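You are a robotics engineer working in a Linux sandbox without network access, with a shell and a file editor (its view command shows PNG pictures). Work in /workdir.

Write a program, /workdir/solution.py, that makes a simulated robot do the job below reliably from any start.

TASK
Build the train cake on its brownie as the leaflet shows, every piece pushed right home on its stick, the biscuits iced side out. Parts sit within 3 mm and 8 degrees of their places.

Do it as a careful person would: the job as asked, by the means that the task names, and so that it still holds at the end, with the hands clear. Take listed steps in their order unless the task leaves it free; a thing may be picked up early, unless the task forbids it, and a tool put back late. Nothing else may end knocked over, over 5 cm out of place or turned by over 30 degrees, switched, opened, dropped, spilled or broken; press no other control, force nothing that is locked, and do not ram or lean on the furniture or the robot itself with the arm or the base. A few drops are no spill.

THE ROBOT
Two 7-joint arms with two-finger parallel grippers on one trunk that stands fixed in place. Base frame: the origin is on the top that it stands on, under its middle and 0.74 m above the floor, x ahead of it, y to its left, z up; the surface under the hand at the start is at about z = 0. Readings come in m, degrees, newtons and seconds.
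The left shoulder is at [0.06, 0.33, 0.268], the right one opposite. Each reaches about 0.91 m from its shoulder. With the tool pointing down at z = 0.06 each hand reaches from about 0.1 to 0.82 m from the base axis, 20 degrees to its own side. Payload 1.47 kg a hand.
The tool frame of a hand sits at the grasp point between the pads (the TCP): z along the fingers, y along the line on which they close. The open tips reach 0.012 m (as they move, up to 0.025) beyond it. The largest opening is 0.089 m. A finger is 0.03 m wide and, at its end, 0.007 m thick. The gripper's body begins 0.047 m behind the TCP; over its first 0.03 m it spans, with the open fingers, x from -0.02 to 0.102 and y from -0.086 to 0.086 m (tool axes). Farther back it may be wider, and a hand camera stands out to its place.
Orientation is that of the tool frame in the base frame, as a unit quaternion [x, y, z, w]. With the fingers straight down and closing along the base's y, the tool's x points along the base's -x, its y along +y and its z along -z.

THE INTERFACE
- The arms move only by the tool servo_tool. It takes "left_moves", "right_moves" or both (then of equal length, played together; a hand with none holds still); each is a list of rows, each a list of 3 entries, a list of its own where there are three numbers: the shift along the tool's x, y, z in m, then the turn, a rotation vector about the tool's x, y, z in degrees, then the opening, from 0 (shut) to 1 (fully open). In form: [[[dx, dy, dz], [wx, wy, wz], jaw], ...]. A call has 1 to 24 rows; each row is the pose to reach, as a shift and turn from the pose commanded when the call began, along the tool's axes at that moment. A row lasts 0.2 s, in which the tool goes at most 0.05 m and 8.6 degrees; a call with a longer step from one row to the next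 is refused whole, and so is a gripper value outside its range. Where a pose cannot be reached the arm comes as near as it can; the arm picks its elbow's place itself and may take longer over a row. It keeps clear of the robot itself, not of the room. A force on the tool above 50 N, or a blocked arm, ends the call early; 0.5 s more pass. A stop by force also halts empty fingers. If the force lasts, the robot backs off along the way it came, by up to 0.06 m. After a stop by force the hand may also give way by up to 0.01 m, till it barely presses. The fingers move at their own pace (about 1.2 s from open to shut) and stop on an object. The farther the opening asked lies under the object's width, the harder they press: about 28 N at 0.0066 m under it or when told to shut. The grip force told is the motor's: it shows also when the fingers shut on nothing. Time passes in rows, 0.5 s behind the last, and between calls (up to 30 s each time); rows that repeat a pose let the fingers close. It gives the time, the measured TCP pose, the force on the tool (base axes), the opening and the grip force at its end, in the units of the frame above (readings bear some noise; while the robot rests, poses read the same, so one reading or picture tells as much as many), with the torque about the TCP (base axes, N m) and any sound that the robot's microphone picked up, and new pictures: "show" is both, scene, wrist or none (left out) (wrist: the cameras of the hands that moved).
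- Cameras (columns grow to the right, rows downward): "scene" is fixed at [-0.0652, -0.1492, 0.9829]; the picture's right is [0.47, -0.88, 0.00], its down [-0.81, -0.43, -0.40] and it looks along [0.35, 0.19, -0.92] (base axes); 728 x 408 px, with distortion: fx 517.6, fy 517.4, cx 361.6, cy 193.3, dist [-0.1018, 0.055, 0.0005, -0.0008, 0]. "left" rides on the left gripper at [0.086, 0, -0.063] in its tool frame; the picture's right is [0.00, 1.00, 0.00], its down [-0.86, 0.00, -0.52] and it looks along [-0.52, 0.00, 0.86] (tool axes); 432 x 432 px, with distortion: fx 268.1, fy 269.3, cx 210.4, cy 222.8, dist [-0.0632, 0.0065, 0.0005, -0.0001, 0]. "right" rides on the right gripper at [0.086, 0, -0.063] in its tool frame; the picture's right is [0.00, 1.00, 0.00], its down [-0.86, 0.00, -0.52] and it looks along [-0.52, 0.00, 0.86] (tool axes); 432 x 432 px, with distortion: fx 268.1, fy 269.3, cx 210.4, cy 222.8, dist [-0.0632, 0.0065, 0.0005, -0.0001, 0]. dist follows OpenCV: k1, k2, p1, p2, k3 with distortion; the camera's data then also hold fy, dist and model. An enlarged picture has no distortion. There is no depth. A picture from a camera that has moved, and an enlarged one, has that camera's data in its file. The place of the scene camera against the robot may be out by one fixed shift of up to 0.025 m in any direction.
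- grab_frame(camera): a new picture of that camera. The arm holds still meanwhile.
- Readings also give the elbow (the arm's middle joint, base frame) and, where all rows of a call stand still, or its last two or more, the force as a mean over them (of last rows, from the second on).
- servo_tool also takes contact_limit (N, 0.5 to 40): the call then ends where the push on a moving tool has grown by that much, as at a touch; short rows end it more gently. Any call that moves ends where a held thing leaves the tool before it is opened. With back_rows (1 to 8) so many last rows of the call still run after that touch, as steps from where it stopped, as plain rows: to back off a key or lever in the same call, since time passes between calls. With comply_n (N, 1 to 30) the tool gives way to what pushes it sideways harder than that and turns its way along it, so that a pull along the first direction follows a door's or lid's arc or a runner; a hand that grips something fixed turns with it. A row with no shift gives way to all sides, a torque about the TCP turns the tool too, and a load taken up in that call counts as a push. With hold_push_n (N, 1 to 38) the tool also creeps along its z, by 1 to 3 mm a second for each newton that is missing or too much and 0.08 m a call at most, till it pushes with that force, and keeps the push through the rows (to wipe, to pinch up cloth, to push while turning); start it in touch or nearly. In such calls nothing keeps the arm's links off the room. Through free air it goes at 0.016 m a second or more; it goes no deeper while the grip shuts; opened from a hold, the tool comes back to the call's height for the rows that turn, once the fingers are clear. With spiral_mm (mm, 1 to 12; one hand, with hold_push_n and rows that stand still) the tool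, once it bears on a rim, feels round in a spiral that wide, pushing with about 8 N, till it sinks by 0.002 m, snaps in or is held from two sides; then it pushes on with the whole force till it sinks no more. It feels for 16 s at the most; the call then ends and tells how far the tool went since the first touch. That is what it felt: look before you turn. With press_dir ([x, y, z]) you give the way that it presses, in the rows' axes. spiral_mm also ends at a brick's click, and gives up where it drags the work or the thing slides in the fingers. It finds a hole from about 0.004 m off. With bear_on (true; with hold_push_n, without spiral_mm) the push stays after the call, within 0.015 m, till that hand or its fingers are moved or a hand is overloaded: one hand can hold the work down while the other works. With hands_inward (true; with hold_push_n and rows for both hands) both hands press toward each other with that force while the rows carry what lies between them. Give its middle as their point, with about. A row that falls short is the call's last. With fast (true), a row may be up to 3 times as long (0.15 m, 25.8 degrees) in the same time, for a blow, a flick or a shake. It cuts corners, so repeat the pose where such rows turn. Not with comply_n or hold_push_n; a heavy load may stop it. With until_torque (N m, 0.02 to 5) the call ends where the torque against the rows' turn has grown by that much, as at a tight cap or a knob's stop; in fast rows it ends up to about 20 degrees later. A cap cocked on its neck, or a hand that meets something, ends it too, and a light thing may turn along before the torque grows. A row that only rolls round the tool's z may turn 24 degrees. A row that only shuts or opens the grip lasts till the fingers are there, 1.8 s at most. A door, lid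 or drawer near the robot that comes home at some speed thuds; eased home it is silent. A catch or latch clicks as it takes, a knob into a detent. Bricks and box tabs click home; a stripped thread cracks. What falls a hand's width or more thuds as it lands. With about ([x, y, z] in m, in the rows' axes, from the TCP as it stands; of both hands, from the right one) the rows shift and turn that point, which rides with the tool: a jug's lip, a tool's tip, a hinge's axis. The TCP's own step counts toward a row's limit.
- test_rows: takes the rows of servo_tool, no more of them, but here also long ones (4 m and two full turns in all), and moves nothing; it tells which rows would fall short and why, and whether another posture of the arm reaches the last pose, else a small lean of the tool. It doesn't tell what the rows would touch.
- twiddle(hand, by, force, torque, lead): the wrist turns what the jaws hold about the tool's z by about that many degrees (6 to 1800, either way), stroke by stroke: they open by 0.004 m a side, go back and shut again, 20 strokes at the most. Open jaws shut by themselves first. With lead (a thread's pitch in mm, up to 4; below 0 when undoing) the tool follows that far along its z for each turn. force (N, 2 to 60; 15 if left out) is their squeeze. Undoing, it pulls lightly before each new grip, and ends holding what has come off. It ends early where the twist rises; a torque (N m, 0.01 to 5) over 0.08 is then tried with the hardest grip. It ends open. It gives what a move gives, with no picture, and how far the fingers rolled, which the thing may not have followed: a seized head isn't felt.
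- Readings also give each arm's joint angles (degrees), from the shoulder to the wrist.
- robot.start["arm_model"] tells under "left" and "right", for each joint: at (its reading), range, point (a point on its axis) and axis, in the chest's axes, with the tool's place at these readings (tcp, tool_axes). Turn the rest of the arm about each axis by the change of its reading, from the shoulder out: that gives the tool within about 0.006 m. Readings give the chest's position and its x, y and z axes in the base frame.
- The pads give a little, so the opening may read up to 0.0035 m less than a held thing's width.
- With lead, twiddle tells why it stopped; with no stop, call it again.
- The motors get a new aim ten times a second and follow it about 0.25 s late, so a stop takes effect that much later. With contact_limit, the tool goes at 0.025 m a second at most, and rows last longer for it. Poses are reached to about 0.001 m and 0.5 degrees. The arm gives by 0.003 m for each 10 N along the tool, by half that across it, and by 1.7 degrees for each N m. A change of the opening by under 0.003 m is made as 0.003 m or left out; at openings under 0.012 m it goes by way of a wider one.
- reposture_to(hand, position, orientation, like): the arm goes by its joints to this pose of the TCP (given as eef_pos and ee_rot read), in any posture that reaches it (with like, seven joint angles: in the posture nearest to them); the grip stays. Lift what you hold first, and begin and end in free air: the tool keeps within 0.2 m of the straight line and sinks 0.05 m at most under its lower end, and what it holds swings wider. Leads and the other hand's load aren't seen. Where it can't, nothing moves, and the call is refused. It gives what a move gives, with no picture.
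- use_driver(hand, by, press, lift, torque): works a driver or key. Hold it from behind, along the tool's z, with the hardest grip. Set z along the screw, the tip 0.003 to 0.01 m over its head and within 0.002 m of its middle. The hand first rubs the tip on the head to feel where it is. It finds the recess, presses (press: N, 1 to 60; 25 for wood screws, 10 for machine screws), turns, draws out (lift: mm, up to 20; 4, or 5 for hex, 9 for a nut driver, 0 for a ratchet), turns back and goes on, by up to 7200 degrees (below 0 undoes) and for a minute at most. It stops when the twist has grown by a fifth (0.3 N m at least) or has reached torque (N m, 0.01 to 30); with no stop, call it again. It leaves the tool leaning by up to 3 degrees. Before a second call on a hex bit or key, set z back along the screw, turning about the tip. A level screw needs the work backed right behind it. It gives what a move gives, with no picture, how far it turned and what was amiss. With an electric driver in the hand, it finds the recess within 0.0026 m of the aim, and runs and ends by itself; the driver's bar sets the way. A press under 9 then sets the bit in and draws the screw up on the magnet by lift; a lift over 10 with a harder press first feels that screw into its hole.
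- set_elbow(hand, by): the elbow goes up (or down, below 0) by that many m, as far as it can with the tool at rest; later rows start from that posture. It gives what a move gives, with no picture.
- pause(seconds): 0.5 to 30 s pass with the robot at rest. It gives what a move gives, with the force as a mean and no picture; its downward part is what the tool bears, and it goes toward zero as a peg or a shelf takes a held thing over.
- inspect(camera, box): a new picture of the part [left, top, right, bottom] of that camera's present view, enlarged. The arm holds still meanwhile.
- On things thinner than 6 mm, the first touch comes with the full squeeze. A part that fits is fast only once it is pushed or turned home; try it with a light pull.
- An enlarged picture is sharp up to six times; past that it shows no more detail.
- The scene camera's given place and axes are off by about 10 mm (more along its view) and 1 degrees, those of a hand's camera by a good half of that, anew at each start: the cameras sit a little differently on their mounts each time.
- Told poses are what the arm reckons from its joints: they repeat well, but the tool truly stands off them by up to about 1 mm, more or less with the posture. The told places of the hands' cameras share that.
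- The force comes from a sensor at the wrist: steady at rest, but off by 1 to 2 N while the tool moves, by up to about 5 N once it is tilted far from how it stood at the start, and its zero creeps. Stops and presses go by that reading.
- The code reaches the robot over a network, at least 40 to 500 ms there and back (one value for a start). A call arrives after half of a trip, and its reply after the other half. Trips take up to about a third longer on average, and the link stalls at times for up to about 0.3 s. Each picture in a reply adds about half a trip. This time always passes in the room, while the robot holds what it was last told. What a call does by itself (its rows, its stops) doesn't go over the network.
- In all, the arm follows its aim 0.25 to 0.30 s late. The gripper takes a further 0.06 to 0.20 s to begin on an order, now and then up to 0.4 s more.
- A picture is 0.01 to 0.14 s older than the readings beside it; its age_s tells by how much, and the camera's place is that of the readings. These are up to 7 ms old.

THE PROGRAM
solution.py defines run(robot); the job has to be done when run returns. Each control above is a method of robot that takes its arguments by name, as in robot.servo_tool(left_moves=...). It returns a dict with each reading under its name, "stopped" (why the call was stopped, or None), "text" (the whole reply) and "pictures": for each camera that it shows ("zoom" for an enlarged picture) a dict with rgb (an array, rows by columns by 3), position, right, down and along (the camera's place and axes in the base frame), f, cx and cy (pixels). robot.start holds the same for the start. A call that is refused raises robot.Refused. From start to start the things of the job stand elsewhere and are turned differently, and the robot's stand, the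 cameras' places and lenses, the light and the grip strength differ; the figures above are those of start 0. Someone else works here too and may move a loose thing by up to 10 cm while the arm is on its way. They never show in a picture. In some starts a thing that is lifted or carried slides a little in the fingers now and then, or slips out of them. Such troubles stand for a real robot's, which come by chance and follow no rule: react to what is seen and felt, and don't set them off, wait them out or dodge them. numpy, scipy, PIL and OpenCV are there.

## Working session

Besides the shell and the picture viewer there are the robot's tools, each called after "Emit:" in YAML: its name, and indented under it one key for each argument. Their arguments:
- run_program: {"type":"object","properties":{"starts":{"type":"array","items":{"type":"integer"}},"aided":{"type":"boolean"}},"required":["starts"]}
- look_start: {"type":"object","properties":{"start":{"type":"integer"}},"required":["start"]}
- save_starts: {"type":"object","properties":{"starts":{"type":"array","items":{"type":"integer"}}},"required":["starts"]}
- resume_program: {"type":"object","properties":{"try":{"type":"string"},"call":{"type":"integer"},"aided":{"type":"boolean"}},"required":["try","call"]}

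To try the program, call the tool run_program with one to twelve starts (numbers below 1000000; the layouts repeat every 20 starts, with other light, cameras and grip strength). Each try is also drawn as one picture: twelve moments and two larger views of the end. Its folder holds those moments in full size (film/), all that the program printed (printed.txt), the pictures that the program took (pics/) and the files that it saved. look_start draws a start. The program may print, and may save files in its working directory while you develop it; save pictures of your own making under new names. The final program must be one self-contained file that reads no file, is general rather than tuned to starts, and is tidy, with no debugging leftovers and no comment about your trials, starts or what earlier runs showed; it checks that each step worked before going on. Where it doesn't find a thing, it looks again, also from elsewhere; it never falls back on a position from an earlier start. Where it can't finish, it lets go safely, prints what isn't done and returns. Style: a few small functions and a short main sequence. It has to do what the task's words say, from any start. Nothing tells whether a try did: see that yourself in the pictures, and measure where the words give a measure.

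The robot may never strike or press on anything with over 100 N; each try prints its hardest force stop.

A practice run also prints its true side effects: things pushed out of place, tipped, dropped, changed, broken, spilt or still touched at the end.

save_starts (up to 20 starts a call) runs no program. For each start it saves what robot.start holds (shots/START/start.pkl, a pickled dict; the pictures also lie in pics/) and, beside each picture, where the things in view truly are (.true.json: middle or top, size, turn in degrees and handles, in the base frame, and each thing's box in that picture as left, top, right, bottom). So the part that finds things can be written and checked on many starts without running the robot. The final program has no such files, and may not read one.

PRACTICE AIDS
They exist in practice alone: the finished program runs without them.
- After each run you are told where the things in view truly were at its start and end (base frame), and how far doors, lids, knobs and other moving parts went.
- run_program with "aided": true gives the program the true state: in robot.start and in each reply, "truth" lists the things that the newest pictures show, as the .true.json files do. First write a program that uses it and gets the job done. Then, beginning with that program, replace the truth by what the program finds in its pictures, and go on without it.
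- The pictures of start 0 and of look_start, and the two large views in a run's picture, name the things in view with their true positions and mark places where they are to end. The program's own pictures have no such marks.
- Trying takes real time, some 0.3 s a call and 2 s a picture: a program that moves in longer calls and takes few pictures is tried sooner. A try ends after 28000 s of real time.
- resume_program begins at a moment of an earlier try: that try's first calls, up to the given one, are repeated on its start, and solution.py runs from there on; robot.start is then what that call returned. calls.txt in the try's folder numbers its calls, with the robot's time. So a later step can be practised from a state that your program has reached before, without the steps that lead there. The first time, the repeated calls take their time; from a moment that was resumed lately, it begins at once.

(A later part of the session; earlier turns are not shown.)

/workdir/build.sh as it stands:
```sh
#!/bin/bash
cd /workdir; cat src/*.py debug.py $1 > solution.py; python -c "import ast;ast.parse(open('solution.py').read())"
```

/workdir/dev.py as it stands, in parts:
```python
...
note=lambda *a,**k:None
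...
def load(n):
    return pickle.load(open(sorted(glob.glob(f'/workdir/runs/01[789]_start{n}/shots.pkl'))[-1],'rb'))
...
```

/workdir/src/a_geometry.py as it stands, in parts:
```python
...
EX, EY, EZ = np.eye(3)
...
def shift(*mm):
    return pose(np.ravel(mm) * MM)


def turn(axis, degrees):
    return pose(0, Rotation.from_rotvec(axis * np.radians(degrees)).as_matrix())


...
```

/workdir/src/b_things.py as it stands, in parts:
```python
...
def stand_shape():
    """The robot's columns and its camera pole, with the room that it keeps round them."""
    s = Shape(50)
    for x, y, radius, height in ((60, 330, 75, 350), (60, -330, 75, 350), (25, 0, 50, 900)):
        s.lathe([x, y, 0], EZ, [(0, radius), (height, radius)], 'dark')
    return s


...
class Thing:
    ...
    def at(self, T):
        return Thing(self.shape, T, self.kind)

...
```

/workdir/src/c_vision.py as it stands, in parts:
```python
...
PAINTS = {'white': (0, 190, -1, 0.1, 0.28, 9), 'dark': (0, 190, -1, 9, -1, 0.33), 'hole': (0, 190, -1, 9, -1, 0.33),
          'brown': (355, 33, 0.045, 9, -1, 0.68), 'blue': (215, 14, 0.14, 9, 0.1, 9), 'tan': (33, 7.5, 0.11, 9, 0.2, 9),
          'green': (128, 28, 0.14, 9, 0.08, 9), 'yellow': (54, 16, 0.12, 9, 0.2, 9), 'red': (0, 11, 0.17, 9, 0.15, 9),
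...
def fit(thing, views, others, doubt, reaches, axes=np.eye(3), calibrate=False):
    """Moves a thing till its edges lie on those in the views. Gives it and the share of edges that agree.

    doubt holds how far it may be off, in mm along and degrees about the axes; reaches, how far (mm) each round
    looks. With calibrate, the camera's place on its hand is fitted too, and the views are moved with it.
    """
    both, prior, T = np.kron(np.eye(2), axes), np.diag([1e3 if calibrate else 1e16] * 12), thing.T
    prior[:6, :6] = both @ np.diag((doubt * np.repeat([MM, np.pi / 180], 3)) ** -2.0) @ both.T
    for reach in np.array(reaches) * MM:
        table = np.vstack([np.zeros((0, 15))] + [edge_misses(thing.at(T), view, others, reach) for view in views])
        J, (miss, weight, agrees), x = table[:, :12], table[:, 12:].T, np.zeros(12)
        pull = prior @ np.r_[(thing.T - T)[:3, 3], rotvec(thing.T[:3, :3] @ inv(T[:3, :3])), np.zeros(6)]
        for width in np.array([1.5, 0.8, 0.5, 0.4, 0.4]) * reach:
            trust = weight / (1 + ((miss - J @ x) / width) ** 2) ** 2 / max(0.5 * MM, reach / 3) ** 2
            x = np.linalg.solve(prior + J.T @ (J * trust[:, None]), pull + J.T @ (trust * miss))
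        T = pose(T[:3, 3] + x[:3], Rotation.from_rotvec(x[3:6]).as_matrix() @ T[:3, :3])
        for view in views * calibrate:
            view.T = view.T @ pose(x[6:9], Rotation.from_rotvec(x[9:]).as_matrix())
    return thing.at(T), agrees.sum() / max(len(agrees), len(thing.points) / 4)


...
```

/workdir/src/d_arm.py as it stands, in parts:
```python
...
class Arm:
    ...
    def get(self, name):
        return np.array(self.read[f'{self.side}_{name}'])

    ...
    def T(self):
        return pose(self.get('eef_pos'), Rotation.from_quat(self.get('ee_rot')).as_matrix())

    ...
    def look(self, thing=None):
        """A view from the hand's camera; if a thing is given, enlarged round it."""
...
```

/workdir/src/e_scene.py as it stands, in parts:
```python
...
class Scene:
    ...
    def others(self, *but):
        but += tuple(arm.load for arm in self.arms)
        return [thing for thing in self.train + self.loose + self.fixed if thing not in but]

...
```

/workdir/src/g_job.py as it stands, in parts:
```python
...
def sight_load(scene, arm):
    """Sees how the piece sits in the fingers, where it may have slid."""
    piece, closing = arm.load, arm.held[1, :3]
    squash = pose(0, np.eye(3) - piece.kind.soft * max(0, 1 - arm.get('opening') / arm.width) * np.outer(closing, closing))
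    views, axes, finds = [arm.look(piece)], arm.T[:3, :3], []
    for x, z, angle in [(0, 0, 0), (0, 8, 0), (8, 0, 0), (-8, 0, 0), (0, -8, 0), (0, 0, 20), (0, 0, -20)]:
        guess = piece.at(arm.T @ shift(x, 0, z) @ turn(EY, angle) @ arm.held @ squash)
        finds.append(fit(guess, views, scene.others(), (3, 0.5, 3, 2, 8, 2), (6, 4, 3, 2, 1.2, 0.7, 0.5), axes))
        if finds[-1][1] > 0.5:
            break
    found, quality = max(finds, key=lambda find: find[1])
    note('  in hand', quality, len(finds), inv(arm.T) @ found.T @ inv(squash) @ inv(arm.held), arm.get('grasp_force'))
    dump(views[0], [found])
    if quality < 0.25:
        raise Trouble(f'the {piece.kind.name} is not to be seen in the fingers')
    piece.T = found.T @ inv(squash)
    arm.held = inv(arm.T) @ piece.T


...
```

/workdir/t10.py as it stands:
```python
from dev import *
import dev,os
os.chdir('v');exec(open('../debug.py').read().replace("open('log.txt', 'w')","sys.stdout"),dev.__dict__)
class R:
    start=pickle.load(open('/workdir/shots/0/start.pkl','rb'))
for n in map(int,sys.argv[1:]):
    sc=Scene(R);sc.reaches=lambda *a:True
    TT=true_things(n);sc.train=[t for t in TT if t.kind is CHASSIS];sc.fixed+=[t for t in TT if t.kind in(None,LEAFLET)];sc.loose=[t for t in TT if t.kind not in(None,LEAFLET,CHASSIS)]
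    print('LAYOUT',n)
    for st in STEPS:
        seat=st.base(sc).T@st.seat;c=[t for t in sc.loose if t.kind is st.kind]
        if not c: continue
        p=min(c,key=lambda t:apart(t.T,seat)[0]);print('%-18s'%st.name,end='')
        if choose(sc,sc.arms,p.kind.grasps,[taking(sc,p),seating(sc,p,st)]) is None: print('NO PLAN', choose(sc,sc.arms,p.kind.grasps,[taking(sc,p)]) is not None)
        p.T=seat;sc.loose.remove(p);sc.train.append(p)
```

View /workdir/start0/pics/000_scene.png

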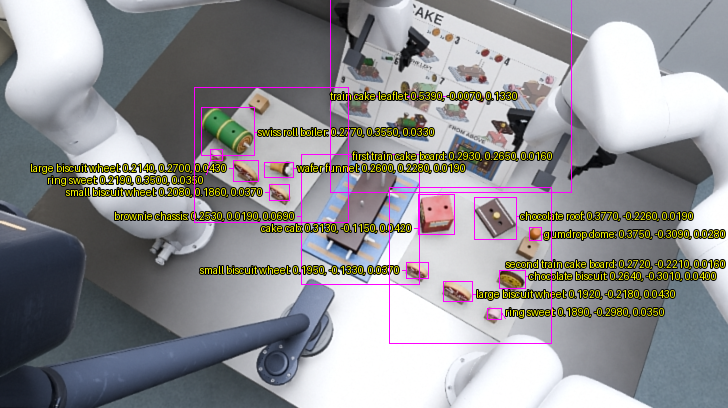

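```bash
cd /workdir && export OMP_NUM_THREADS=1 OPENBLAS_NUM_THREADS=1 && sed -i 's/((60, 330, 75, 350), (60, -330, 75, 350), (25, 0, 50, 900))/((60, 330, 65, 300), (60, -330, 65, 300), (-25, 0, 35, 900))/' src/b_things.py && time python t10.py 0 2>&1 | cut -c1-250
```

```text
LAYOUT 0
rear right wheel     5 plan left 7.57 grasp 2.77 strain [1.2 1.8] crowd [0.0 1.8] checks 772 <[201.8 267.1 56.9] az -4 lean 15 to -94> <[316.2 74.8 54.8] az -89 lean 30 to 1>
front right wheel    6 plan left 1.54 grasp 0.81 strain [0.2 0.1] crowd [0.0 0.5] checks 44 <[198.5 186.7 49.2] az -4 lean 0 to -52> <[205.1 70.4 48.6] az -89 lean 0 to -134>
rear left wheel     10 plan right 5.98 grasp 0.81 strain [1.3 3.0] crowd [0.1 0.8] checks 682 <[182.6 -215.0 53.0] az 178 lean 15 to 88> <[316.1 -32.1 51.4] az -89 lean 30 to 1>
front left wheel    11 plan right 1.41 grasp 0.81 strain [0.0 0.1] crowd [0.0 0.5] checks 38 <[185.5 -132.7 49.2] az -2 lean 0 to -50> <[206.9 -34.0 48.6] az 91 lean 0 to 46>
right buffer        22 plan left 7.52 grasp 3.47 strain [2.2 0.1] crowd [1.0 0.8] checks 1844 <[207.4 356.2 55.2] az -4 lean 15 to 86> <[149.5 38.2 59.0] az 1 lean 0 to -47>
left buffer         38 plan right 8.69 grasp 3.47 strain [2.3 0.9] crowd [0.8 1.2] checks 2438 <[201.2 -293.0 55.2] az -2 lean 15 to 88> <[150.4 -9.2 58.3] az -179 lean 15 to -89>
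boiler              39 plan left 1.32 grasp 0.00 strain [0.4 0.8] crowd [0.1 0.0] checks 10 <[278.4 362.9 42.9] az -100 lean 0 to -180> <[228.0 18.6 90.1] az -179 lean 0 to -180>
boiler door         43 plan right 5.11 grasp 2.07 strain [0.4 0.2] crowd [0.0 2.5] checks 500 <[252.0 -300.6 51.4] az -2 lean 0 to -50> <[159.2 17.4 93.1] az 1 lean 0 to -47>
cab                 43 plan right 0.99 grasp 0.00 strain [0.2 0.3] crowd [0.0 0.5] checks 10 <[313.0 -115.0 83.9] az 125 lean 0 to -180> <[313.0 20.0 131.5] az 91 lean 0 to -180>
roof                44 plan right 1.36 grasp 0.70 strain [0.1 0.3] crowd [0.3 0.0] checks 56 <[377.0 -226.0 30.7] az -32 lean 0 to -180> <[313.0 20.0 146.5] az 1 lean 0 to -180>
dome                51 plan right 2.32 grasp 1.46 strain [0.1 0.2] crowd [0.2 0.3] checks 936 <[380.0 -309.2 56.9] az -2 lean 0 to -180> <[260.0 19.1 135.6] az 1 lean 0 to -180>
funnel              52 plan right 6.41 grasp 0.76 strain [2.1 3.4] crowd [0.1 0.0] checks 144 <[266.1 196.4 42.7] az 101 lean 33 to -79> <[212.9 6.6 153.1] az -44 lean 45 to -44>
real	0m52.319s
user	0m51.336s
sys	0m0.133s
```

```bash
cd /workdir && ./build.sh
```

```text
(no output)
```

Emit:
run_program:
  starts: [0]

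```text
start 0: the program ran to its end; ended at 493 s after 243 calls; force stops 0; side effects: tc small1 is still touched; picture: runs/021_start0/film.png
truly, at the start (base frame, m): brownie chassis middle [0.253, 0.019, 0.069], turned -89.0 degrees; small biscuit wheel middle [0.208, 0.186, 0.037], turned -94.0 degrees; large biscuit wheel middle [0.214, 0.27, 0.043], turned -94.0 degrees; ring sweet middle [0.219, 0.35, 0.035], turned -94.0 degrees; small biscuit wheel middle [0.195, -0.133, 0.037], turned -92.0 degrees; large biscuit wheel middle [0.192, -0.218, 0.043], turned -92.0 degrees; ring sweet middle [0.189, -0.298, 0.035], turned -92.0 degrees; swiss roll boiler middle [0.277, 0.355, 0.033], turned -10.0 degrees; chocolate biscuit middle [0.264, -0.301, 0.04], turned -92.0 degrees; cake cab middle [0.313, -0.115, 0.042], turned 125.0 degrees; chocolate roof middle [0.377, -0.226, 0.019], turned 58.0 degrees; wafer funnel middle [0.26, 0.228, 0.019], turned 11.0 degrees; gumdrop dome middle [0.375, -0.309, 0.028], turned 13.0 degrees; train cake leaflet middle [0.539, -0.007, 0.133], turned -90.0 degrees; second train cake board middle [0.272, -0.221, 0.016], turned -92.0 degrees; first train cake board middle [0.293, 0.265, 0.016], turned -94.0 degrees
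truly, at the end (base frame, m): brownie chassis middle [0.253, 0.02, 0.069], turned -89.0 degrees; small biscuit wheel middle [0.206, 0.063, 0.036], turned -179.0 degrees; large biscuit wheel middle [0.31, 0.064, 0.042], turned 180.0 degrees; ring sweet middle [0.219, 0.35, 0.035], turned -94.0 degrees; small biscuit wheel middle [0.211, -0.659, 0.29], turned -150.0 degrees; large biscuit wheel middle [0.311, -0.022, 0.042], turned 1.0 degrees; ring sweet middle [0.189, -0.298, 0.035], turned -92.0 degrees; swiss roll boiler middle [0.276, 0.355, 0.033], turned -10.0 degrees; chocolate biscuit middle [0.264, -0.301, 0.04], turned -92.0 degrees; cake cab middle [0.313, -0.115, 0.042], turned 125.0 degrees; chocolate roof middle [0.377, -0.226, 0.019], turned 58.0 degrees; wafer funnel middle [0.26, 0.228, 0.019], turned 11.0 degrees; gumdrop dome middle [0.375, -0.309, 0.028], turned 13.0 degrees
Stopped: the front left wheel does not go on. Not done: front left wheel, right buffer, left buffer, boiler, boiler door, cab, roof, dome, funnel.
```

```bash
cd /workdir && cut -c1-220 runs/021_start0/log.txt
```

```text
  33 calibrated left 0.81 @[252.0 18.6 69.4] [6.0 0.1 15.7]
  76 calibrated right 0.83 @[251.4 18.7 68.7] [-1.6 -4.7 -1.2]
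  94 leaflet 0.60 @[463.0 -133.1 44.7]
  99 found large wheel 0.66 @[190.0 -217.7 44.0]
  99 board 0.41 @[270.6 -220.7 17.5]
 104 found large wheel 0.62 @[212.0 270.3 44.4]
 104 board 0.48 @[292.2 264.5 17.7]
 106 found boiler 0.65 @[275.8 355.1 33.1]
 108 found cab 0.70 @[311.6 -115.8 42.5]
 111 found roof 0.75 @[375.7 -225.9 20.1]
 113 found funnel 0.69 @[258.3 227.7 19.1]
 115       flips [0.0 0.0]
 116 found chocolate biscuit 0.67 @[261.9 -300.8 39.7]
 120 found small wheel 0.59 @[193.4 -133.1 38.2]
 124 found small wheel 0.59 @[205.5 185.6 38.0]
 125 found gumdrop 0.57 @[373.2 -309.1 28.5]
 127 found ring sweet 0.60 @[186.9 -297.8 35.0]
 129 found ring sweet 0.56 @[217.4 349.7 35.2]
 129 ===== rear right wheel 61.80 108.30
 160       flips [0.7 0.5]
 160   recheck large wheel 0.70 @[212.2 269.4 44.1] d<[0.2 -0.8 -0.4] [-0.1 -0.8 0.2]>
 171 plan left 7.61 grasp 2.77 strain [1.3 1.8] crowd [0.0 1.7] checks 767 <[200.3 266.5 57.9] az -4 lean 15 to -94> <[314.7 74.4 54.9] az -89 lean 30 to 1>
 175   hover 0.93 @[212.4 269.4 44.1] d<[0.2 0.0 -0.0] [0.0 0.2 0.1]>
 182   grip 4.50 56.00 16.70
 185   in hand 0.95 1 <[-0.2 0.7 -0.0] [-0.0 0.5 -0.1]> 16.60
     (d001)
 186 plan left 4.54 grasp 0 strain [1.8] crowd [2.7] checks 7 <[315.5 74.3 54.7] az -89 lean 30 to 0>
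 193   in hand 0.99 1 <[1.5 0.8 0.8] [-0.0 -0.1 -0.0]> 16.70
     (d002)
 195   base 0.68 @[251.8 18.8 69.5] d<[0.4 -0.2 0.8] [-0.3 -0.1 -0.2]>
     (d003)
 198   in hand 0.94 1 <[0.1 -0.3 -0.2] [0.0 -0.0 0.0]> 16.80
     (d004)
 199   base 0.36 @[251.8 18.9 69.4] d<[0.1 0.1 -0.1] [-0.0 -0.1 0.0]>
     (d005)
 204     out 19.30 push 0.30 side [0.0 -0.0 -0.1] g 16.80 [0.1 -0.5 0.7]
 206     out 17.30 push 0.10 side [-0.5 -0.0 0.3] g 16.50 [-0.3 -0.0 0.7]
 208     out 15.30 push 0.00 side [-0.3 -0.0 0.3] g 16.90 [-0.2 -0.4 0.6]
 210     out 13.30 push 0.31 side [-0.8 -0.0 0.1] g 16.50 [-0.1 -0.7 0.2]
 211     out 11.30 push 0.11 side [-0.8 -0.0 0.0] g 16.70 [0.4 0.2 0.2]
 212     out 9.30 push 0.10 side [0.0 -0.0 -0.2] g 17.00 [0.3 -0.0 -0.0]
 214     out 7.30 push 0.10 side [-0.4 -0.0 0.0] g 16.50 [0.4 -0.2 -0.0]
 215     out 5.30 push -0.50 side [-0.3 -0.0 0.1] g 17.30 [0.4 -0.5 -0.0]
 217     out 3.30 push -0.20 side [-0.2 -0.0 0.1] g 16.70 [0.3 -0.7 0.6]
 219     out 2.30 push 0.00 side [-0.3 -0.0 0.2] g 17.10 [0.6 -0.1 0.4]
 220     out 1.30 push 0.10 side [-0.3 -0.0 -0.2] g 17.40 [0.3 -0.7 0.4]
 221     out 0.30 push 0.01 side [-0.4 -0.0 -0.3] g 17.30 [0.3 0.3 0.4]
 223     out -0.70 push 3.59 side [0.1 0.0 0.9] g 16.50 [0.5 0.9 0.4]
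 223   pushed to -0.70 3.59
 226   base 0.89 @[251.8 18.7 69.5] d<[-0.1 -0.3 0.1] [-0.1 0.1 -0.2]>
     (d006)
 227   seated 0.94 <[-0.1 -0.1 0.4] [0.3 -0.6 0.0]>
     (d007)
 227 ===== front right wheel 222.10 143.00
 238       flips [0.7 0.5]
 238   recheck small wheel 0.73 @[206.6 184.6 37.7] d<[1.1 -1.0 -0.3] [-0.2 -2.5 -0.1]>
 241 plan left 1.57 grasp 0.81 strain [0.2 0.1] crowd [0.0 0.5] checks 45 <[197.5 185.3 49.9] az -4 lean 0 to 176> <[204.3 70.4 49.2] az -89 lean 0 to 91>
 247   hover 0.95 @[206.8 184.5 38.1] d<[0.2 -0.1 0.4] [-0.0 -0.0 0.1]>
 253   grip 4.50 42.40 16.30
 256   in hand 0.92 1 <[-0.2 0.9 -0.2] [0.0 0.2 0.0]> 16.10
     (d008)
 257 plan left 0.63 grasp 0 strain [0.1] crowd [0.6] checks 3 <[205.2 70.1 49.2] az -89 lean 0 to 73>
 267   in hand 0.94 1 <[1.3 0.3 0.3] [-0.0 0.3 -0.1]> 15.80
     (d009)
 268   base 0.49 @[251.7 17.9 69.7] d<[0.1 -0.8 0.3] [0.0 -0.1 -0.1]>
     (d010)
 272   in hand 0.85 1 <[0.0 -0.0 -0.4] [-0.0 -0.9 -0.0]> 16.80
     (d011)
 273   base 0.23 @[251.7 18.2 69.4] d<[0.0 0.3 -0.3] [0.0 -0.0 -0.0]>
     (d012)
 278     out 19.30 push -0.10 side [0.1 0.0 0.3] g 16.00 [0.1 0.1 0.0]
 280     out 17.30 push 0.40 side [0.3 0.0 0.1] g 16.50 [0.0 -0.3 -0.1]
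 281     out 15.30 push 0.50 side [0.4 0.0 0.0] g 16.20 [-0.5 0.3 -0.3]
 283     out 13.30 push 0.29 side [0.5 0.0 0.2] g 16.50 [-0.2 0.2 -0.1]
 284     out 11.30 push 0.40 side [-0.3 -0.0 0.3] g 16.40 [0.4 0.5 -0.3]
 286     out 9.30 push 0.30 side [0.0 0.0 0.1] g 16.30 [0.4 0.1 -0.3]
 288     out 7.30 push 0.10 side [-0.1 -0.0 -0.1] g 16.30 [0.2 -0.2 0.2]
 289     out 5.30 push 0.40 side [0.3 0.0 -0.2] g 16.30 [0.0 -0.4 0.1]
 291     out 3.30 push 0.10 side [0.1 -0.0 -0.6] g 16.50 [-0.4 0.0 -0.0]
 292     out 2.30 push -0.00 side [0.3 0.0 -0.1] g 16.30 [0.1 0.5 -0.0]
 294     out 1.30 push 0.20 side [0.2 -0.0 -0.5] g 16.40 [-0.2 0.3 -0.2]
 295     out 0.30 push 2.10 side [-0.5 -0.0 0.0] g 16.30 [0.1 0.8 -0.4]
 295   pushed to 0.30 2.10
 299   base 0.69 @[251.9 18.4 69.2] d<[0.0 0.5 -0.5] [0.1 0.1 0.0]>
     (d013)
 299   seated 0.96 <[-0.0 -0.2 0.2] [-0.0 -0.4 -0.0]>
     (d014)
 299 ===== rear left wheel 295.20 143.00
 313       flips [0.7 0.5]
 313   recheck large wheel 0.73 @[190.6 -218.1 43.1] d<[0.7 -0.4 -0.9] [-0.0 -0.8 0.3]>
 323 plan right 6.11 grasp 0.81 strain [1.3 3.0] crowd [0.3 0.8] checks 694 <[181.6 -215.1 53.1] az 178 lean 15 to 88> <[314.5 -33.4 52.4] az -90 lean 30 to 1>
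 327   hover 0.91 @[190.5 -217.8 43.0] d<[-0.2 0.3 -0.2] [0.0 0.4 0.1]>
 333   grip 4.50 55.60 16.90
 337   in hand 0.87 1 <[0.5 0.1 -0.1] [-0.0 -0.2 -0.0]> 17.00
     (d015)
 338 plan right 4.15 grasp 0 strain [3.0] crowd [1.2] checks 4 <[314.6 -33.2 52.5] az -90 lean 30 to 2>
 350   in hand 0.70 1 <[-0.9 0.4 -0.5] [0.0 1.4 0.0]> 16.50
     (d016)
 351   base 0.76 @[251.9 18.5 69.3] d<[0.1 -0.1 0.1] [-0.2 -0.1 0.3]>
     (d017)
 355   in hand 0.70 1 <[0.4 0.4 0.3] [-0.0 -1.5 0.4]> 16.80
     (d018)
 356   base 0.37 @[251.8 18.4 69.2] d<[-0.0 0.0 -0.1] [0.1 -0.0 -0.2]>
     (d019)
 361     out 19.30 push -0.00 side [-0.2 -0.0 0.1] g 16.50 [-0.4 -0.1 -0.0]
 362     out 17.30 push -0.10 side [0.0 0.0 0.1] g 16.60 [-0.3 -0.0 -0.1]
 364     out 15.30 push -0.10 side [0.1 0.0 0.0] g 16.70 [0.4 -0.4 0.0]
 365     out 13.30 push 0.10 side [0.1 0.0 0.1] g 16.30 [0.2 -0.4 0.1]
 366     out 11.30 push -0.10 side [0.1 0.0 0.2] g 16.50 [0.2 -0.1 0.1]
 368     out 9.30 push 0.00 side [-0.0 0.0 0.1] g 16.70 [0.2 0.1 -0.1]
 369     out 7.30 push -0.10 side [0.0 0.0 0.1] g 16.50 [0.5 -0.5 0.1]
 371     out 5.30 push 0.00 side [0.1 0.0 0.1] g 16.60 [0.2 -0.2 -0.0]
 372     out 3.30 push -0.10 side [0.2 0.0 0.2] g 16.40 [0.2 0.3 -0.1]
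 373     out 2.30 push -0.20 side [0.1 0.0 0.0] g 16.90 [-0.3 -0.0 -0.1]
 375     out 1.30 push -0.00 side [-0.1 -0.0 0.1] g 16.80 [0.1 0.1 0.5]
 377     out 0.30 push 0.51 side [0.6 0.0 0.1] g 16.90 [-0.2 -0.2 0.3]
 379     out -0.70 push 1.50 side [-0.2 0.0 0.4] g 16.80 [0.1 -0.1 0.1]
 382     out -1.70 push 2.91 side [0.4 0.0 0.5] g 16.90 [0.1 -1.1 0.1]
 382   pushed to -1.70 2.91
 386   base 0.83 @[251.6 18.5 69.4] d<[-0.3 0.0 0.2] [-0.1 0.1 0.5]>
     (d020)
 387   seated 0.91 <[0.4 0.5 0.5] [-0.8 0.6 0.0]>
     (d021)
 387 ===== front left wheel 304.10 386.80
 397       flips [0.7 0.5]
 397   recheck small wheel 0.74 @[193.6 -132.9 37.3] d<[0.2 0.2 -0.8] [-0.1 -1.4 0.7]>
 399 plan right 1.47 grasp 0.81 strain [0.0 0.1] crowd [0.1 0.5] checks 42 <[184.5 -132.5 49.6] az -2 lean 0 to 178> <[205.6 -34.7 50.0] az 91 lean 0 to 91>
 405   hover 0.93 @[194.2 -133.5 37.5] d<[0.6 -0.6 0.2] [0.0 0.0 0.0]>
 411   grip 4.50 42.40 18.50
 416   in hand 0.93 1 <[-0.2 1.0 -0.0] [0.0 0.3 0.2]> 18.90
     (d022)
 416 plan right 0.79 grasp 0 strain [0.1] crowd [0.7] checks 3 <[204.6 -34.3 50.0] az 91 lean 1 to 82>
 425   in hand 0.58 1 <[-0.2 -1.0 3.9] [-0.1 -6.3 0.3]> 18.40
     (d023)
 426   base 0.54 @[252.0 19.3 68.8] d<[0.3 1.4 -0.7] [0.5 0.1 -0.2]>
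     (d024)
 427 plan right 2.25 grasp 0 strain [0.1] crowd [2.1] checks 5 <[205.8 -33.3 52.8] az 91 lean 6 to -88>
 433   in hand 0.60 1 <[-0.2 -0.2 0.1] [-0.1 -0.4 0.5]> 18.00
     (d025)
 435   base 0.73 @[252.3 18.8 68.5] d<[0.1 -0.3 -0.3] [0.1 0.1 0.0]>
     (d026)
 439   in hand 0.59 1 <[0.4 0.0 -0.4] [0.0 -0.1 -0.2]> 17.70
     (d027)
 440   base 0.44 @[252.3 19.0 68.7] d<[0.1 0.3 0.2] [0.0 -0.0 0.0]>
     (d028)
 445     out 19.30 push 0.10 side [-0.1 -0.0 0.1] g 18.30 [0.0 -0.4 0.4]
 448     out 17.30 push 2.91 side [0.9 0.0 0.7] g 18.70 [0.3 -1.2 0.0]
 448   pushed to 17.30 2.91
 451 plan right 2.47 grasp 0 strain [0.1] crowd [2.3] checks 5 <[206.2 -33.8 52.4] az 91 lean 7 to -87>
 459   in hand 0.61 1 <[-0.6 -0.1 0.5] [-0.0 0.1 0.2]> 18.30
     (d029)
 460   base 0.81 @[252.0 18.7 68.6] d<[-0.3 -0.3 -0.1] [-0.0 0.0 -0.1]>
     (d030)
 464   in hand 0.56 1 <[0.4 0.0 -0.1] [0.0 0.1 -0.3]> 17.90
     (d031)
 465   base 0.45 @[252.1 18.8 68.7] d<[0.1 0.1 0.1] [-0.0 0.0 0.1]>
     (d032)
 470     out 19.30 push -0.10 side [0.0 0.0 -0.3] g 18.70 [0.3 0.5 -0.7]
 473     out 17.30 push 2.60 side [-0.0 0.0 -0.7] g 18.40 [-0.4 -1.1 -0.8]
 473   pushed to 17.30 2.60
 476 plan right 2.59 grasp 0 strain [0.1] crowd [2.5] checks 5 <[206.2 -33.8 52.8] az 91 lean 7 to -87>
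 483   in hand 0.61 1 <[0.3 0.1 -0.3] [-0.0 -0.1 0.0]> 18.20
     (d033)
 484   base 0.80 @[252.1 19.1 68.7] d<[0.0 0.2 -0.0] [-0.0 -0.0 -0.1]>
     (d034)
 489   in hand 0.56 1 <[0.7 0.0 -0.6] [0.0 -1.0 -0.1]> 18.40
     (d035)
 490   base 0.45 @[252.3 19.1 68.6] d<[0.2 0.0 -0.1] [0.0 -0.0 0.1]>
     (d036)
 495     out 19.30 push 0.20 side [-0.0 0.0 -0.1] g 18.20 [0.6 -0.7 0.7]
 498     out 17.30 push 1.90 side [-0.3 -0.0 -0.2] g 18.30 [0.5 -0.5 0.4]
 501     out 15.30 push 4.29 side [-0.2 -0.0 1.4] g 18.50 [0.4 -1.6 0.4]
 501   pushed to 15.30 4.29
 504 TROUBLE the front left wheel does not go on
```

```bash
cd /workdir && cat mont.py; cat > m.py <<'E'
import sys,cv2,numpy as np
d=sys.argv[1];ids=sys.argv[2:]
ims=[cv2.resize(cv2.imread(f'runs/{d}/d{int(i):03d}.jpg'),(500,500)) for i in ids]
for im,i in zip(ims,ids): cv2.putText(im,i,(5,25),0,.8,(0,0,255),2)
c=min(3,len(ims))
while len(ims)%c: ims.append(ims[0]*0)
cv2.imwrite('v/m.jpg',np.vstack([np.hstack(ims[i:i+c]) for i in range(0,len(ims),c)]))
E
python m.py 021_start0 22 23 27 9 11 12
```

```text
import sys,glob
from PIL import Image
def mont(files,out,cols=4,size=None,rot=False):
    ims=[Image.open(f).convert('RGB') if isinstance(f,str) else Image.fromarray(f) for f in files]
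    if size: ims=[i.resize((size,int(size*i.height/i.width))) for i in ims]
    w=max(i.width for i in ims);h=max(i.height for i in ims)
    W=Image.new('RGB',(w*min(cols,len(ims)),h*((len(ims)+cols-1)//cols)))
    for k,i in enumerate(ims): W.paste(i,((k%cols)*w,(k//cols)*h))
    (W.rotate(180) if rot else W).save(out)
if __name__=='__main__':
    mont(sys.argv[3:],sys.argv[1],int(sys.argv[2]))
```

View /workdir/v/m.jpg

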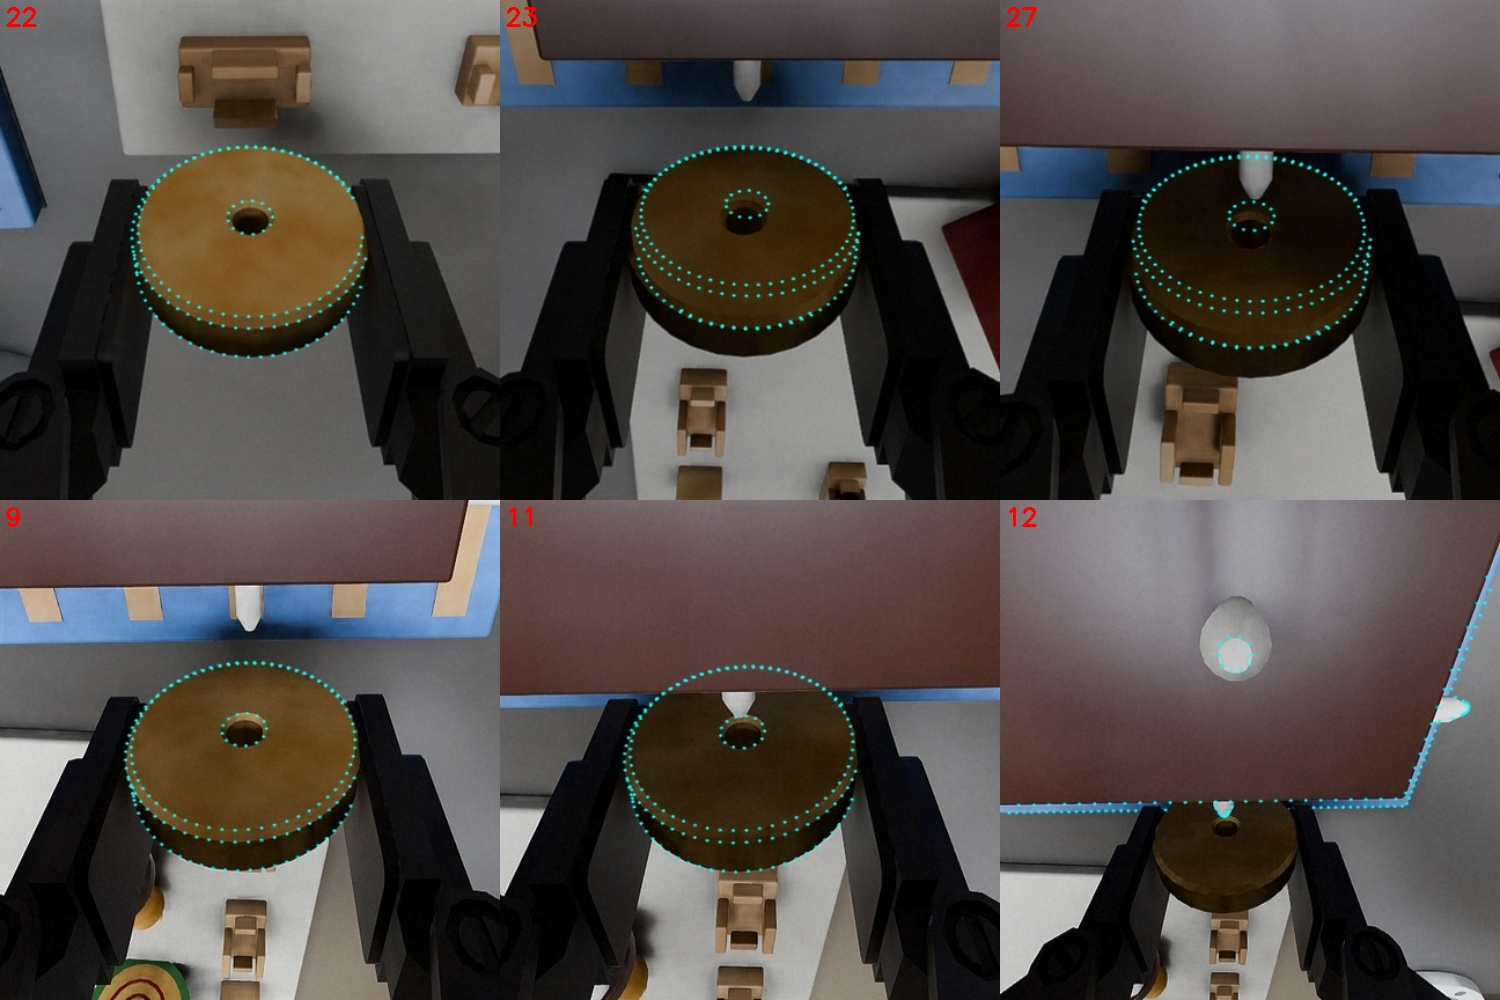

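```bash
cd /workdir && export OMP_NUM_THREADS=1 OPENBLAS_NUM_THREADS=1 && (nohup python t10.py 1 2 3 4 5 6 7 8 9 10 11 12 13 14 15 16 17 18 19 > v/t10.out 2>&1 &) ; python - <<'E'
import re
p='/workdir/src/c_vision.py';s=open(p).read()
s=s.replace("'tan': (33, 7.5, 0.11, 9, 0.2, 9)","'tan': (33, 7.5, 0.11, 9, 0.07, 9)")
s=s.replace("max(len(agrees), len(thing.points) / 4)","max(len(agrees), min(len(thing.points) / 4, 100))")
open(p,'w').write(s)
p='/workdir/src/g_job.py';s=open(p).read()
old=s[s.index("    views, axes, finds = [arm.look(piece)]"):s.index("    found, quality = max(finds, key=lambda find: find[1])\n    note('  in hand'")]
new='''    views, axes, finds = [arm.look(piece)], arm.T[:3, :3], []
    slides = [(0, 0, 0, 1.5), (0, 0, 0, 4), (0, 0, 0, 8), (0, 4, 0, 3), (0, 9, 0, 5), (7, 0, 0, 5), (-7, 0, 0, 5),
              (0, -6, 0, 5), (0, 0, 12, 4), (0, 0, -12, 4), (0, 0, 28, 6), (0, 0, -28, 6)]
    for x, z, angle, reach in slides:
        guess = piece.at(arm.T @ shift(x, 0, z) @ turn(EY, angle) @ arm.held @ squash)
        finds.append(fit(guess, views, scene.others(), (3, 0.5, 3, 2, 8, 2), np.geomspace(reach, 0.5, 6), axes))
        if finds[-1][1] > 0.8:
            break
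'''
s=s.replace(old,new)
open(p,'w').write(s)
E
./build.sh; grep -n "" runs/021_start0/calls.txt | sed -n '1,5p;150,200p' | cut -c1-150
```

```text
1:1 5.6 s servo_tool
2:2 9.3 s servo_tool
3:3 15.0 s servo_tool
4:4 16.7 s servo_tool
5:5 17.1 s grab_frame
150:150 336.7 s pause
151:151 339.6 s servo_tool
152:152 340.0 s inspect
153:153 340.6 s test_rows
154:154 346.3 s servo_tool
155:155 352.0 s servo_tool
156:156 353.3 s servo_tool
157:157 353.6 s inspect
158:158 354.2 s inspect
159:159 357.3 s servo_tool
160:160 357.7 s inspect
161:161 358.3 s inspect
162:162 360.0 s servo_tool
163:163 361.4 s pause
164:164 362.9 s servo_tool
165:165 364.4 s servo_tool
166:166 365.9 s servo_tool
167:167 367.4 s servo_tool
168:168 369.0 s servo_tool
169:169 370.5 s servo_tool
170:170 372.1 s servo_tool
171:171 373.5 s servo_tool
172:172 375.0 s servo_tool
173:173 376.6 s servo_tool
174:174 378.1 s servo_tool
175:175 379.6 s servo_tool
176:176 381.1 s servo_tool
177:177 382.6 s servo_tool
178:178 384.5 s servo_tool
179:179 386.8 s servo_tool
180:180 387.1 s inspect
181:181 387.8 s inspect
182:182 388.3 s test_rows
183:183 393.0 s servo_tool
184:184 393.4 s grab_frame
185:185 393.9 s inspect
186:186 394.4 s test_rows
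187:187 399.7 s servo_tool
188:188 400.0 s grab_frame
189:189 400.5 s inspect
190:190 402.1 s test_rows
191:191 402.4 s test_rows
192:192 403.7 s servo_tool
193:193 409.4 s servo_tool
194:194 409.7 s inspect
195:195 413.2 s servo_tool
196:196 414.7 s servo_tool
197:197 416.1 s pause
198:198 419.2 s servo_tool
199:199 419.6 s inspect
200:200 420.2 s test_rows
```

Emit:
run_program:
  starts: [0]

```text
start 0: the program ran to its end; ended at 611 s after 300 calls; force stops 0; side effects: tc buffer1 is still touched; picture: runs/022_start0/film.png
truly, at the start (base frame, m): brownie chassis middle [0.253, 0.019, 0.069], turned -89.0 degrees; small biscuit wheel middle [0.208, 0.186, 0.037], turned -94.0 degrees; large biscuit wheel middle [0.214, 0.27, 0.043], turned -94.0 degrees; ring sweet middle [0.219, 0.35, 0.035], turned -94.0 degrees; small biscuit wheel middle [0.195, -0.133, 0.037], turned -92.0 degrees; large biscuit wheel middle [0.192, -0.218, 0.043], turned -92.0 degrees; ring sweet middle [0.189, -0.298, 0.035], turned -92.0 degrees; swiss roll boiler middle [0.277, 0.355, 0.033], turned -10.0 degrees; chocolate biscuit middle [0.264, -0.301, 0.04], turned -92.0 degrees; cake cab middle [0.313, -0.115, 0.042], turned 125.0 degrees; chocolate roof middle [0.377, -0.226, 0.019], turned 58.0 degrees; wafer funnel middle [0.26, 0.228, 0.019], turned 11.0 degrees; gumdrop dome middle [0.375, -0.309, 0.028], turned 13.0 degrees; train cake leaflet middle [0.539, -0.007, 0.133], turned -90.0 degrees; second train cake board middle [0.272, -0.221, 0.016], turned -92.0 degrees; first train cake board middle [0.293, 0.265, 0.016], turned -94.0 degrees
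truly, at the end (base frame, m): brownie chassis middle [0.253, 0.019, 0.069], turned -89.0 degrees; small biscuit wheel middle [0.205, 0.061, 0.036], turned -179.0 degrees; large biscuit wheel middle [0.309, 0.064, 0.042], turned -179.0 degrees; ring sweet middle [0.161, 0.038, 0.037], turned -89.0 degrees; small biscuit wheel middle [0.207, -0.025, 0.036], turned 1.0 degrees; large biscuit wheel middle [0.311, -0.023, 0.042], turned 1.0 degrees; ring sweet middle [0.216, -0.661, 0.279], turned -148.0 degrees; swiss roll boiler middle [0.276, 0.355, 0.033], turned -10.0 degrees; chocolate biscuit middle [0.264, -0.301, 0.04], turned -92.0 degrees; cake cab middle [0.313, -0.115, 0.042], turned 125.0 degrees; chocolate roof middle [0.377, -0.226, 0.019], turned 58.0 degrees; wafer funnel middle [0.26, 0.228, 0.019], turned 11.0 degrees; gumdrop dome middle [0.375, -0.309, 0.028], turned 13.0 degrees
Stopped: the left buffer cannot be lined up. Not done: left buffer, boiler, boiler door, cab, roof, dome, funnel.
```

```bash
cd /workdir && sed -n '/===== right buffer/,$p' runs/022_start0/log.txt | cut -c1-220; grep -E "in hand|base|seated" runs/022_start0/log.txt | head -28 | cut -c1-100; grep -c "NO PLAN" v/t10.out; grep -E "LAYOUT|NO PLAN" v/t10.out | tr '\n' ';'
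```

```text
 530 ===== right buffer 304.90 459.40
 545       flips [0.8]
 545   recheck ring sweet 0.78 @[217.4 349.4 36.1] d<[0.0 -0.3 0.6] [-0.2 -1.2 -2.5]>
 569 plan left 6.49 grasp 3.47 strain [0.7 0.1] crowd [1.4 0.8] checks 1566 <[207.9 355.9 57.3] az -6 lean 16 to 65> <[147.9 37.4 59.8] az 1 lean 0 to 1>
 574   hover 0.91 @[217.6 349.1 36.0] d<[0.3 -0.3 -0.1] [-0.1 -2.1 1.2]>
 581   grip -3 23.70 0.10
 586   grip 0.20 22.00 18.00
 591   in hand 0.99 1 <[-1.2 1.1 1.4] [0.0 3.5 0.7]> 17.70
     (d029)
 592 plan left 2.35 grasp 0 strain [0.1] crowd [2.2] checks 9 <[149.5 38.5 60.8] az 2 lean 4 to -0>
 606   in hand 0.99 1 <[-0.2 -0.0 -0.6] [-0.0 0.1 -0.2]> 18.00
     (d030)
 607   base 0.92 @[251.0 17.4 68.6] d<[-0.3 -1.1 -0.0] [-0.2 -0.1 -0.5]>
     (d031)
 612   in hand 0.85 1 <[0.1 0.1 0.3] [-0.0 -0.8 -0.1]> 18.20
     (d032)
 613   base 0.97 @[251.2 17.6 68.7] d<[0.2 0.0 0.1] [-0.2 -0.0 0.2]>
     (d033)
 619     out 22.40 push 0.00 side [0.0 -0.1 -0.0] g 17.60 [0.4 -0.9 -0.1]
 621     out 20.40 push -0.20 side [-0.0 0.2 0.0] g 17.60 [0.3 0.2 -0.2]
 623     out 18.40 push -0.00 side [-0.0 0.1 0.2] g 17.30 [-0.1 -0.5 -0.2]
 625     out 16.40 push 0.10 side [0.0 -0.2 0.3] g 17.80 [0.0 -0.4 -0.3]
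 628     out 14.40 push 0.00 side [0.0 0.0 0.1] g 17.10 [0.2 -0.4 -0.3]
 632     out 12.40 push 0.38 side [-0.0 1.5 1.6] g 17.80 [-0.3 -0.7 -0.2]
 635     out 8.00 push -0.09 side [0.0 -0.4 0.1] g 17.80 [0.1 -0.5 -0.5]
 637     out 6.00 push 0.10 side [-0.0 0.0 -0.0] g 17.70 [0.1 -0.4 -0.6]
 639     out 4.00 push 0.00 side [0.0 -0.1 -0.2] g 17.20 [-0.4 -0.8 -0.8]
 640     out 3.00 push -0.10 side [0.0 -0.2 0.0] g 17.80 [-0.6 -0.3 -0.6]
 642     out 2.00 push 0.00 side [0.0 0.0 0.3] g 17.50 [-0.2 -0.7 -0.6]
 644     out 1.00 push -0.00 side [-0.0 0.1 0.2] g 18.00 [-0.3 -0.2 -0.6]
 648     out 0.00 push 2.40 side [-0.0 0.3 0.5] g 17.70 [-0.3 -0.6 -0.8]
 648   pushed to 0.00 2.40
 655   base 0.89 @[251.6 17.8 69.1] d<[0.5 0.4 0.4] [0.2 -0.1 0.0]>
     (d034)
 656   seated 0.67 <[0.0 -0.0 -0.0] [-0.2 0.2 0.0]>
     (d035)
 656 ===== left buffer 550.80 468.10
 675       flips [0.7]
 675   recheck ring sweet 0.74 @[187.3 -296.5 35.4] d<[0.3 1.4 0.4] [0.1 0.6 1.6]>
 699 plan right 7.18 grasp 3.47 strain [1.4 0.1] crowd [1.4 0.8] checks 1830 <[178.6 -290.3 57.0] az -5 lean 17 to 58> <[148.8 -4.7 59.4] az 1 lean 0 to -179>
 704   hover 0.81 @[187.8 -297.6 35.4] d<[0.5 -1.1 0.1] [0.0 -1.4 0.9]>
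 709   grip -3 23.70 0.00
 714   grip 0.20 22.00 17.40
 719   in hand 0.95 1 <[-2.1 0.3 1.9] [0.0 6.0 0.2]> 17.90
     (d036)
 719 TROUBLE the left buffer cannot be lined up
 203   in hand 0.92 1 <[-0.1 0.7 -0.1] [-0.0 0.4 -0.2]> 19.10
 214   in hand 0.99 1 <[1.3 0.8 0.9] [-0.0 0.1 -0.1]> 18.80
 215   base 0.95 @[251.7 18.7 69.5] d<[0.3 -0.3 0.7] [-0.3 0.0 -0.3]>
 219   in hand 0.96 1 <[0.2 0.0 -0.3] [-0.0 0.0 -0.0]> 18.60
 220   base 0.94 @[251.7 18.7 69.5] d<[0.0 -0.1 -0.0] [-0.1 -0.0 0.0]>
 250   base 0.88 @[251.7 18.5 69.4] d<[-0.0 -0.3 -0.1] [-0.0 0.0 -0.2]>
 251   seated 0.97 <[-0.1 -0.1 0.4] [0.1 -0.6 0.0]>
 282   in hand 0.94 1 <[-0.2 1.1 -0.3] [0.0 0.4 0.2]> 16.30
 293   in hand 0.91 1 <[0.7 0.1 0.2] [0.0 0.3 0.0]> 16.90
 294   base 0.93 @[251.7 18.0 69.6] d<[0.1 -0.4 0.1] [0.0 -0.1 -0.1]>
 299   in hand 0.88 1 <[0.3 -0.1 -0.0] [-0.0 -0.2 -0.2]> 16.70
 300   base 0.99 @[251.7 18.0 69.4] d<[-0.0 0.0 -0.1] [0.0 -0.0 -0.0]>
 334   base 0.94 @[251.8 17.8 69.2] d<[-0.0 -0.2 -0.2] [0.0 0.1 0.2]>
 335   seated 0.95 <[-0.0 -0.1 0.4] [0.1 -0.5 -0.0]>
 375   in hand 0.85 1 <[-0.5 0.2 -0.7] [-0.0 -0.7 0.1]> 16.50
 391   in hand 0.77 12 <[-0.9 0.7 0.4] [-0.0 1.9 -0.4]> 16.90
 393   base 0.77 @[251.3 18.1 69.3] d<[-0.4 0.1 0.0] [-0.1 -0.1 0.3]>
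 398   in hand 0.73 12 <[0.0 0.2 0.1] [0.0 1.2 0.1]> 16.00
 400   base 0.79 @[251.2 18.2 69.4] d<[-0.1 0.2 0.1] [0.0 -0.0 0.1]>
 435   base 0.82 @[250.9 18.9 69.4] d<[-0.3 0.6 0.1] [-0.1 0.0 0.4]>
 436   seated 0.97 <[0.5 0.5 0.7] [-0.2 0.6 0.0]>
 467   in hand 0.91 1 <[-0.7 1.0 0.2] [-0.0 0.5 -0.1]> 18.70
 478   in hand 0.92 1 <[0.1 -1.3 0.5] [0.0 0.4 0.5]> 18.80
 480   base 0.91 @[251.3 18.8 68.8] d<[0.1 0.4 -0.7] [0.4 0.2 -0.1]>
 485   in hand 0.80 3 <[0.2 -0.2 0.0] [-0.0 0.3 -0.7]> 18.60
 487   base 0.95 @[251.3 18.4 68.8] d<[0.0 -0.0 -0.0] [0.3 -0.0 -0.0]>
 529   base 0.95 @[251.4 18.3 68.6] d<[-0.1 0.2 -0.1] [0.2 0.2 -0.2]>
 530   seated 0.96 <[0.0 0.2 0.2] [0.1 -0.2 -0.0]>
10
LAYOUT 1;LAYOUT 2;LAYOUT 3;LAYOUT 4;LAYOUT 5;NO PLAN True;LAYOUT 6;funnel            NO PLAN False;LAYOUT 7;funnel            NO PLAN False;LAYOUT 8;funnel            NO PLAN False;LAYOUT 9;LAYOUT 10;LAYOUT 11;NO PLAN True;LAYOUT 12;LAYOUT 13;LAYOUT 14;NO PLAN True;LAYOUT 15;NO PLAN True;LAYOUT 16;NO PLAN True;LAYOUT 17;NO PLAN True;NO PLAN True;LAYOUT 18;LAYOUT 19;
```

```bash
cd /workdir && python m.py 022_start0 29 32 33 35 36 34; python - <<'E'
import json,glob
for n in range(20):
    s=set()
    for f in glob.glob(f'/workdir/shots/{n}/pics/*.true.json'):
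        for t in json.load(open(f))['things']:
            if t.get('tilt',0): s.add((t['name'][:12],t['tilt']))
    print(n,sorted(s))
E
grep -B1 -A0 "NO PLAN" v/t10.out | cut -c1-200
```

```text
0 [('chocolate bi', 90), ('large biscui', 90), ('ring sweet', 90), ('small biscui', 90), ('wafer funnel', 78)]
1 [('chocolate bi', 90), ('large biscui', 90), ('ring sweet', 90), ('small biscui', 90), ('wafer funnel', 78)]
2 [('chocolate bi', 90), ('large biscui', 90), ('ring sweet', 90), ('small biscui', 90), ('wafer funnel', 78)]
3 [('chocolate bi', 90), ('large biscui', 90), ('ring sweet', 90), ('small biscui', 90), ('wafer funnel', 78)]
4 [('chocolate bi', 90), ('large biscui', 90), ('ring sweet', 90), ('small biscui', 90), ('wafer funnel', 78)]
5 [('chocolate bi', 90), ('gumdrop dome', 93), ('large biscui', 90), ('ring sweet', 90), ('small biscui', 90), ('wafer funnel', 79)]
6 [('chocolate bi', 90), ('large biscui', 90), ('ring sweet', 90), ('small biscui', 90), ('wafer funnel', 91)]
7 [('chocolate bi', 90), ('large biscui', 90), ('ring sweet', 90), ('small biscui', 90), ('wafer funnel', 180)]
8 [('chocolate bi', 90), ('large biscui', 90), ('ring sweet', 90), ('small biscui', 90), ('wafer funnel', 78)]
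9 [('chocolate bi', 90), ('large biscui', 90), ('ring sweet', 90), ('small biscui', 90), ('wafer funnel', 78)]
10 [('chocolate bi', 90), ('large biscui', 90), ('ring sweet', 90), ('small biscui', 90), ('wafer funnel', 78)]
11 [('chocolate bi', 90), ('large biscui', 90), ('ring sweet', 90), ('small biscui', 90), ('wafer funnel', 67)]
12 [('chocolate bi', 90), ('large biscui', 90), ('ring sweet', 90), ('small biscui', 90)]
13 [('chocolate bi', 90), ('large biscui', 90), ('ring sweet', 90), ('small biscui', 90), ('wafer funnel', 85)]
14 [('chocolate bi', 90), ('gumdrop dome', 93), ('large biscui', 90), ('ring sweet', 90), ('small biscui', 90), ('wafer funnel', 78)]
15 [('chocolate bi', 90), ('large biscui', 90), ('ring sweet', 90), ('small biscui', 90), ('wafer funnel', 78)]
16 [('chocolate bi', 90), ('large biscui', 90), ('ring sweet', 90), ('small biscui', 90), ('wafer funnel', 78)]
17 [('chocolate bi', 90), ('gumdrop dome', 93), ('large biscui', 90), ('ring sweet', 90), ('small biscui', 90), ('wafer funnel', 94)]
18 [('chocolate bi', 90), ('large biscui', 90), ('ring sweet', 90), ('small biscui', 90), ('wafer funnel', 79)]
19 [('chocolate bi', 90), ('large biscui', 90), ('ring sweet', 90), ('small biscui', 90), ('wafer funnel', 67)]
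dome               189 plan right 1.34 grasp 0.70 strain [0.4] crowd [0.3] checks 33 <[514.3 -354.7 30.5] az 24 lean 3 to 24>
NO PLAN True
--
dome               238 plan right 1.93 grasp 0.70 strain [0.2 0.2] crowd [0.0 0.8] checks 731 <[386.0 -112.0 54.9] az 49 lean 0 to -180> <[255.0 21.1 133.6] az 2 lean 0 to -180>
funnel            NO PLAN False
--
dome               288 plan right 2.10 grasp 0.70 strain [0.2 0.4] crowd [0.0 0.8] checks 613 <[424.0 -225.0 54.9] az 69 lean 0 to -180> <[320.0 64.0 133.6] az -1 lean 0 to -180>
funnel            NO PLAN False
--
dome               322 plan right 2.27 grasp 1.40 strain [0.1 0.1] crowd [0.5 0.3] checks 937 <[351.0 -415.0 60.9] az -19 lean 0 to -180> <[258.0 -84.0 135.6] az -1 lean 0 to -180>
funnel            NO PLAN False
--
rear right wheel   424 plan left 0.47 grasp 0.00 strain [0.5] crowd [0.0] checks 1 <[197.7 315.0 53.0] az 0 lean 15 to -0>
NO PLAN True
--
dome               579 plan right 1.12 grasp 0.70 strain [0.2] crowd [0.3] checks 51 <[388.1 -223.0 38.5] az 91 lean 3 to -89>
NO PLAN True
--
rear right wheel   592 plan left 0.52 grasp 0.00 strain [0.5] crowd [0.1] checks 1 <[197.7 315.0 53.0] az 0 lean 15 to -0>
NO PLAN True
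--
funnel             664 plan left 0.21 grasp 0.00 strain [0.0] crowd [0.2] checks 3 <[264.4 250.5 38.9] az -25 lean 3 to 155>
NO PLAN True
--
dome               701 plan right 1.81 grasp 0.76 strain [0.5] crowd [0.6] checks 109 <[493.2 -291.9 31.1] az 66 lean 12 to -114>
NO PLAN True
funnel             704 plan left 2.16 grasp 0.76 strain [1.2] crowd [0.2] checks 105 <[441.3 154.4 33.8] az 6 lean 26 to -174>
NO PLAN True
```

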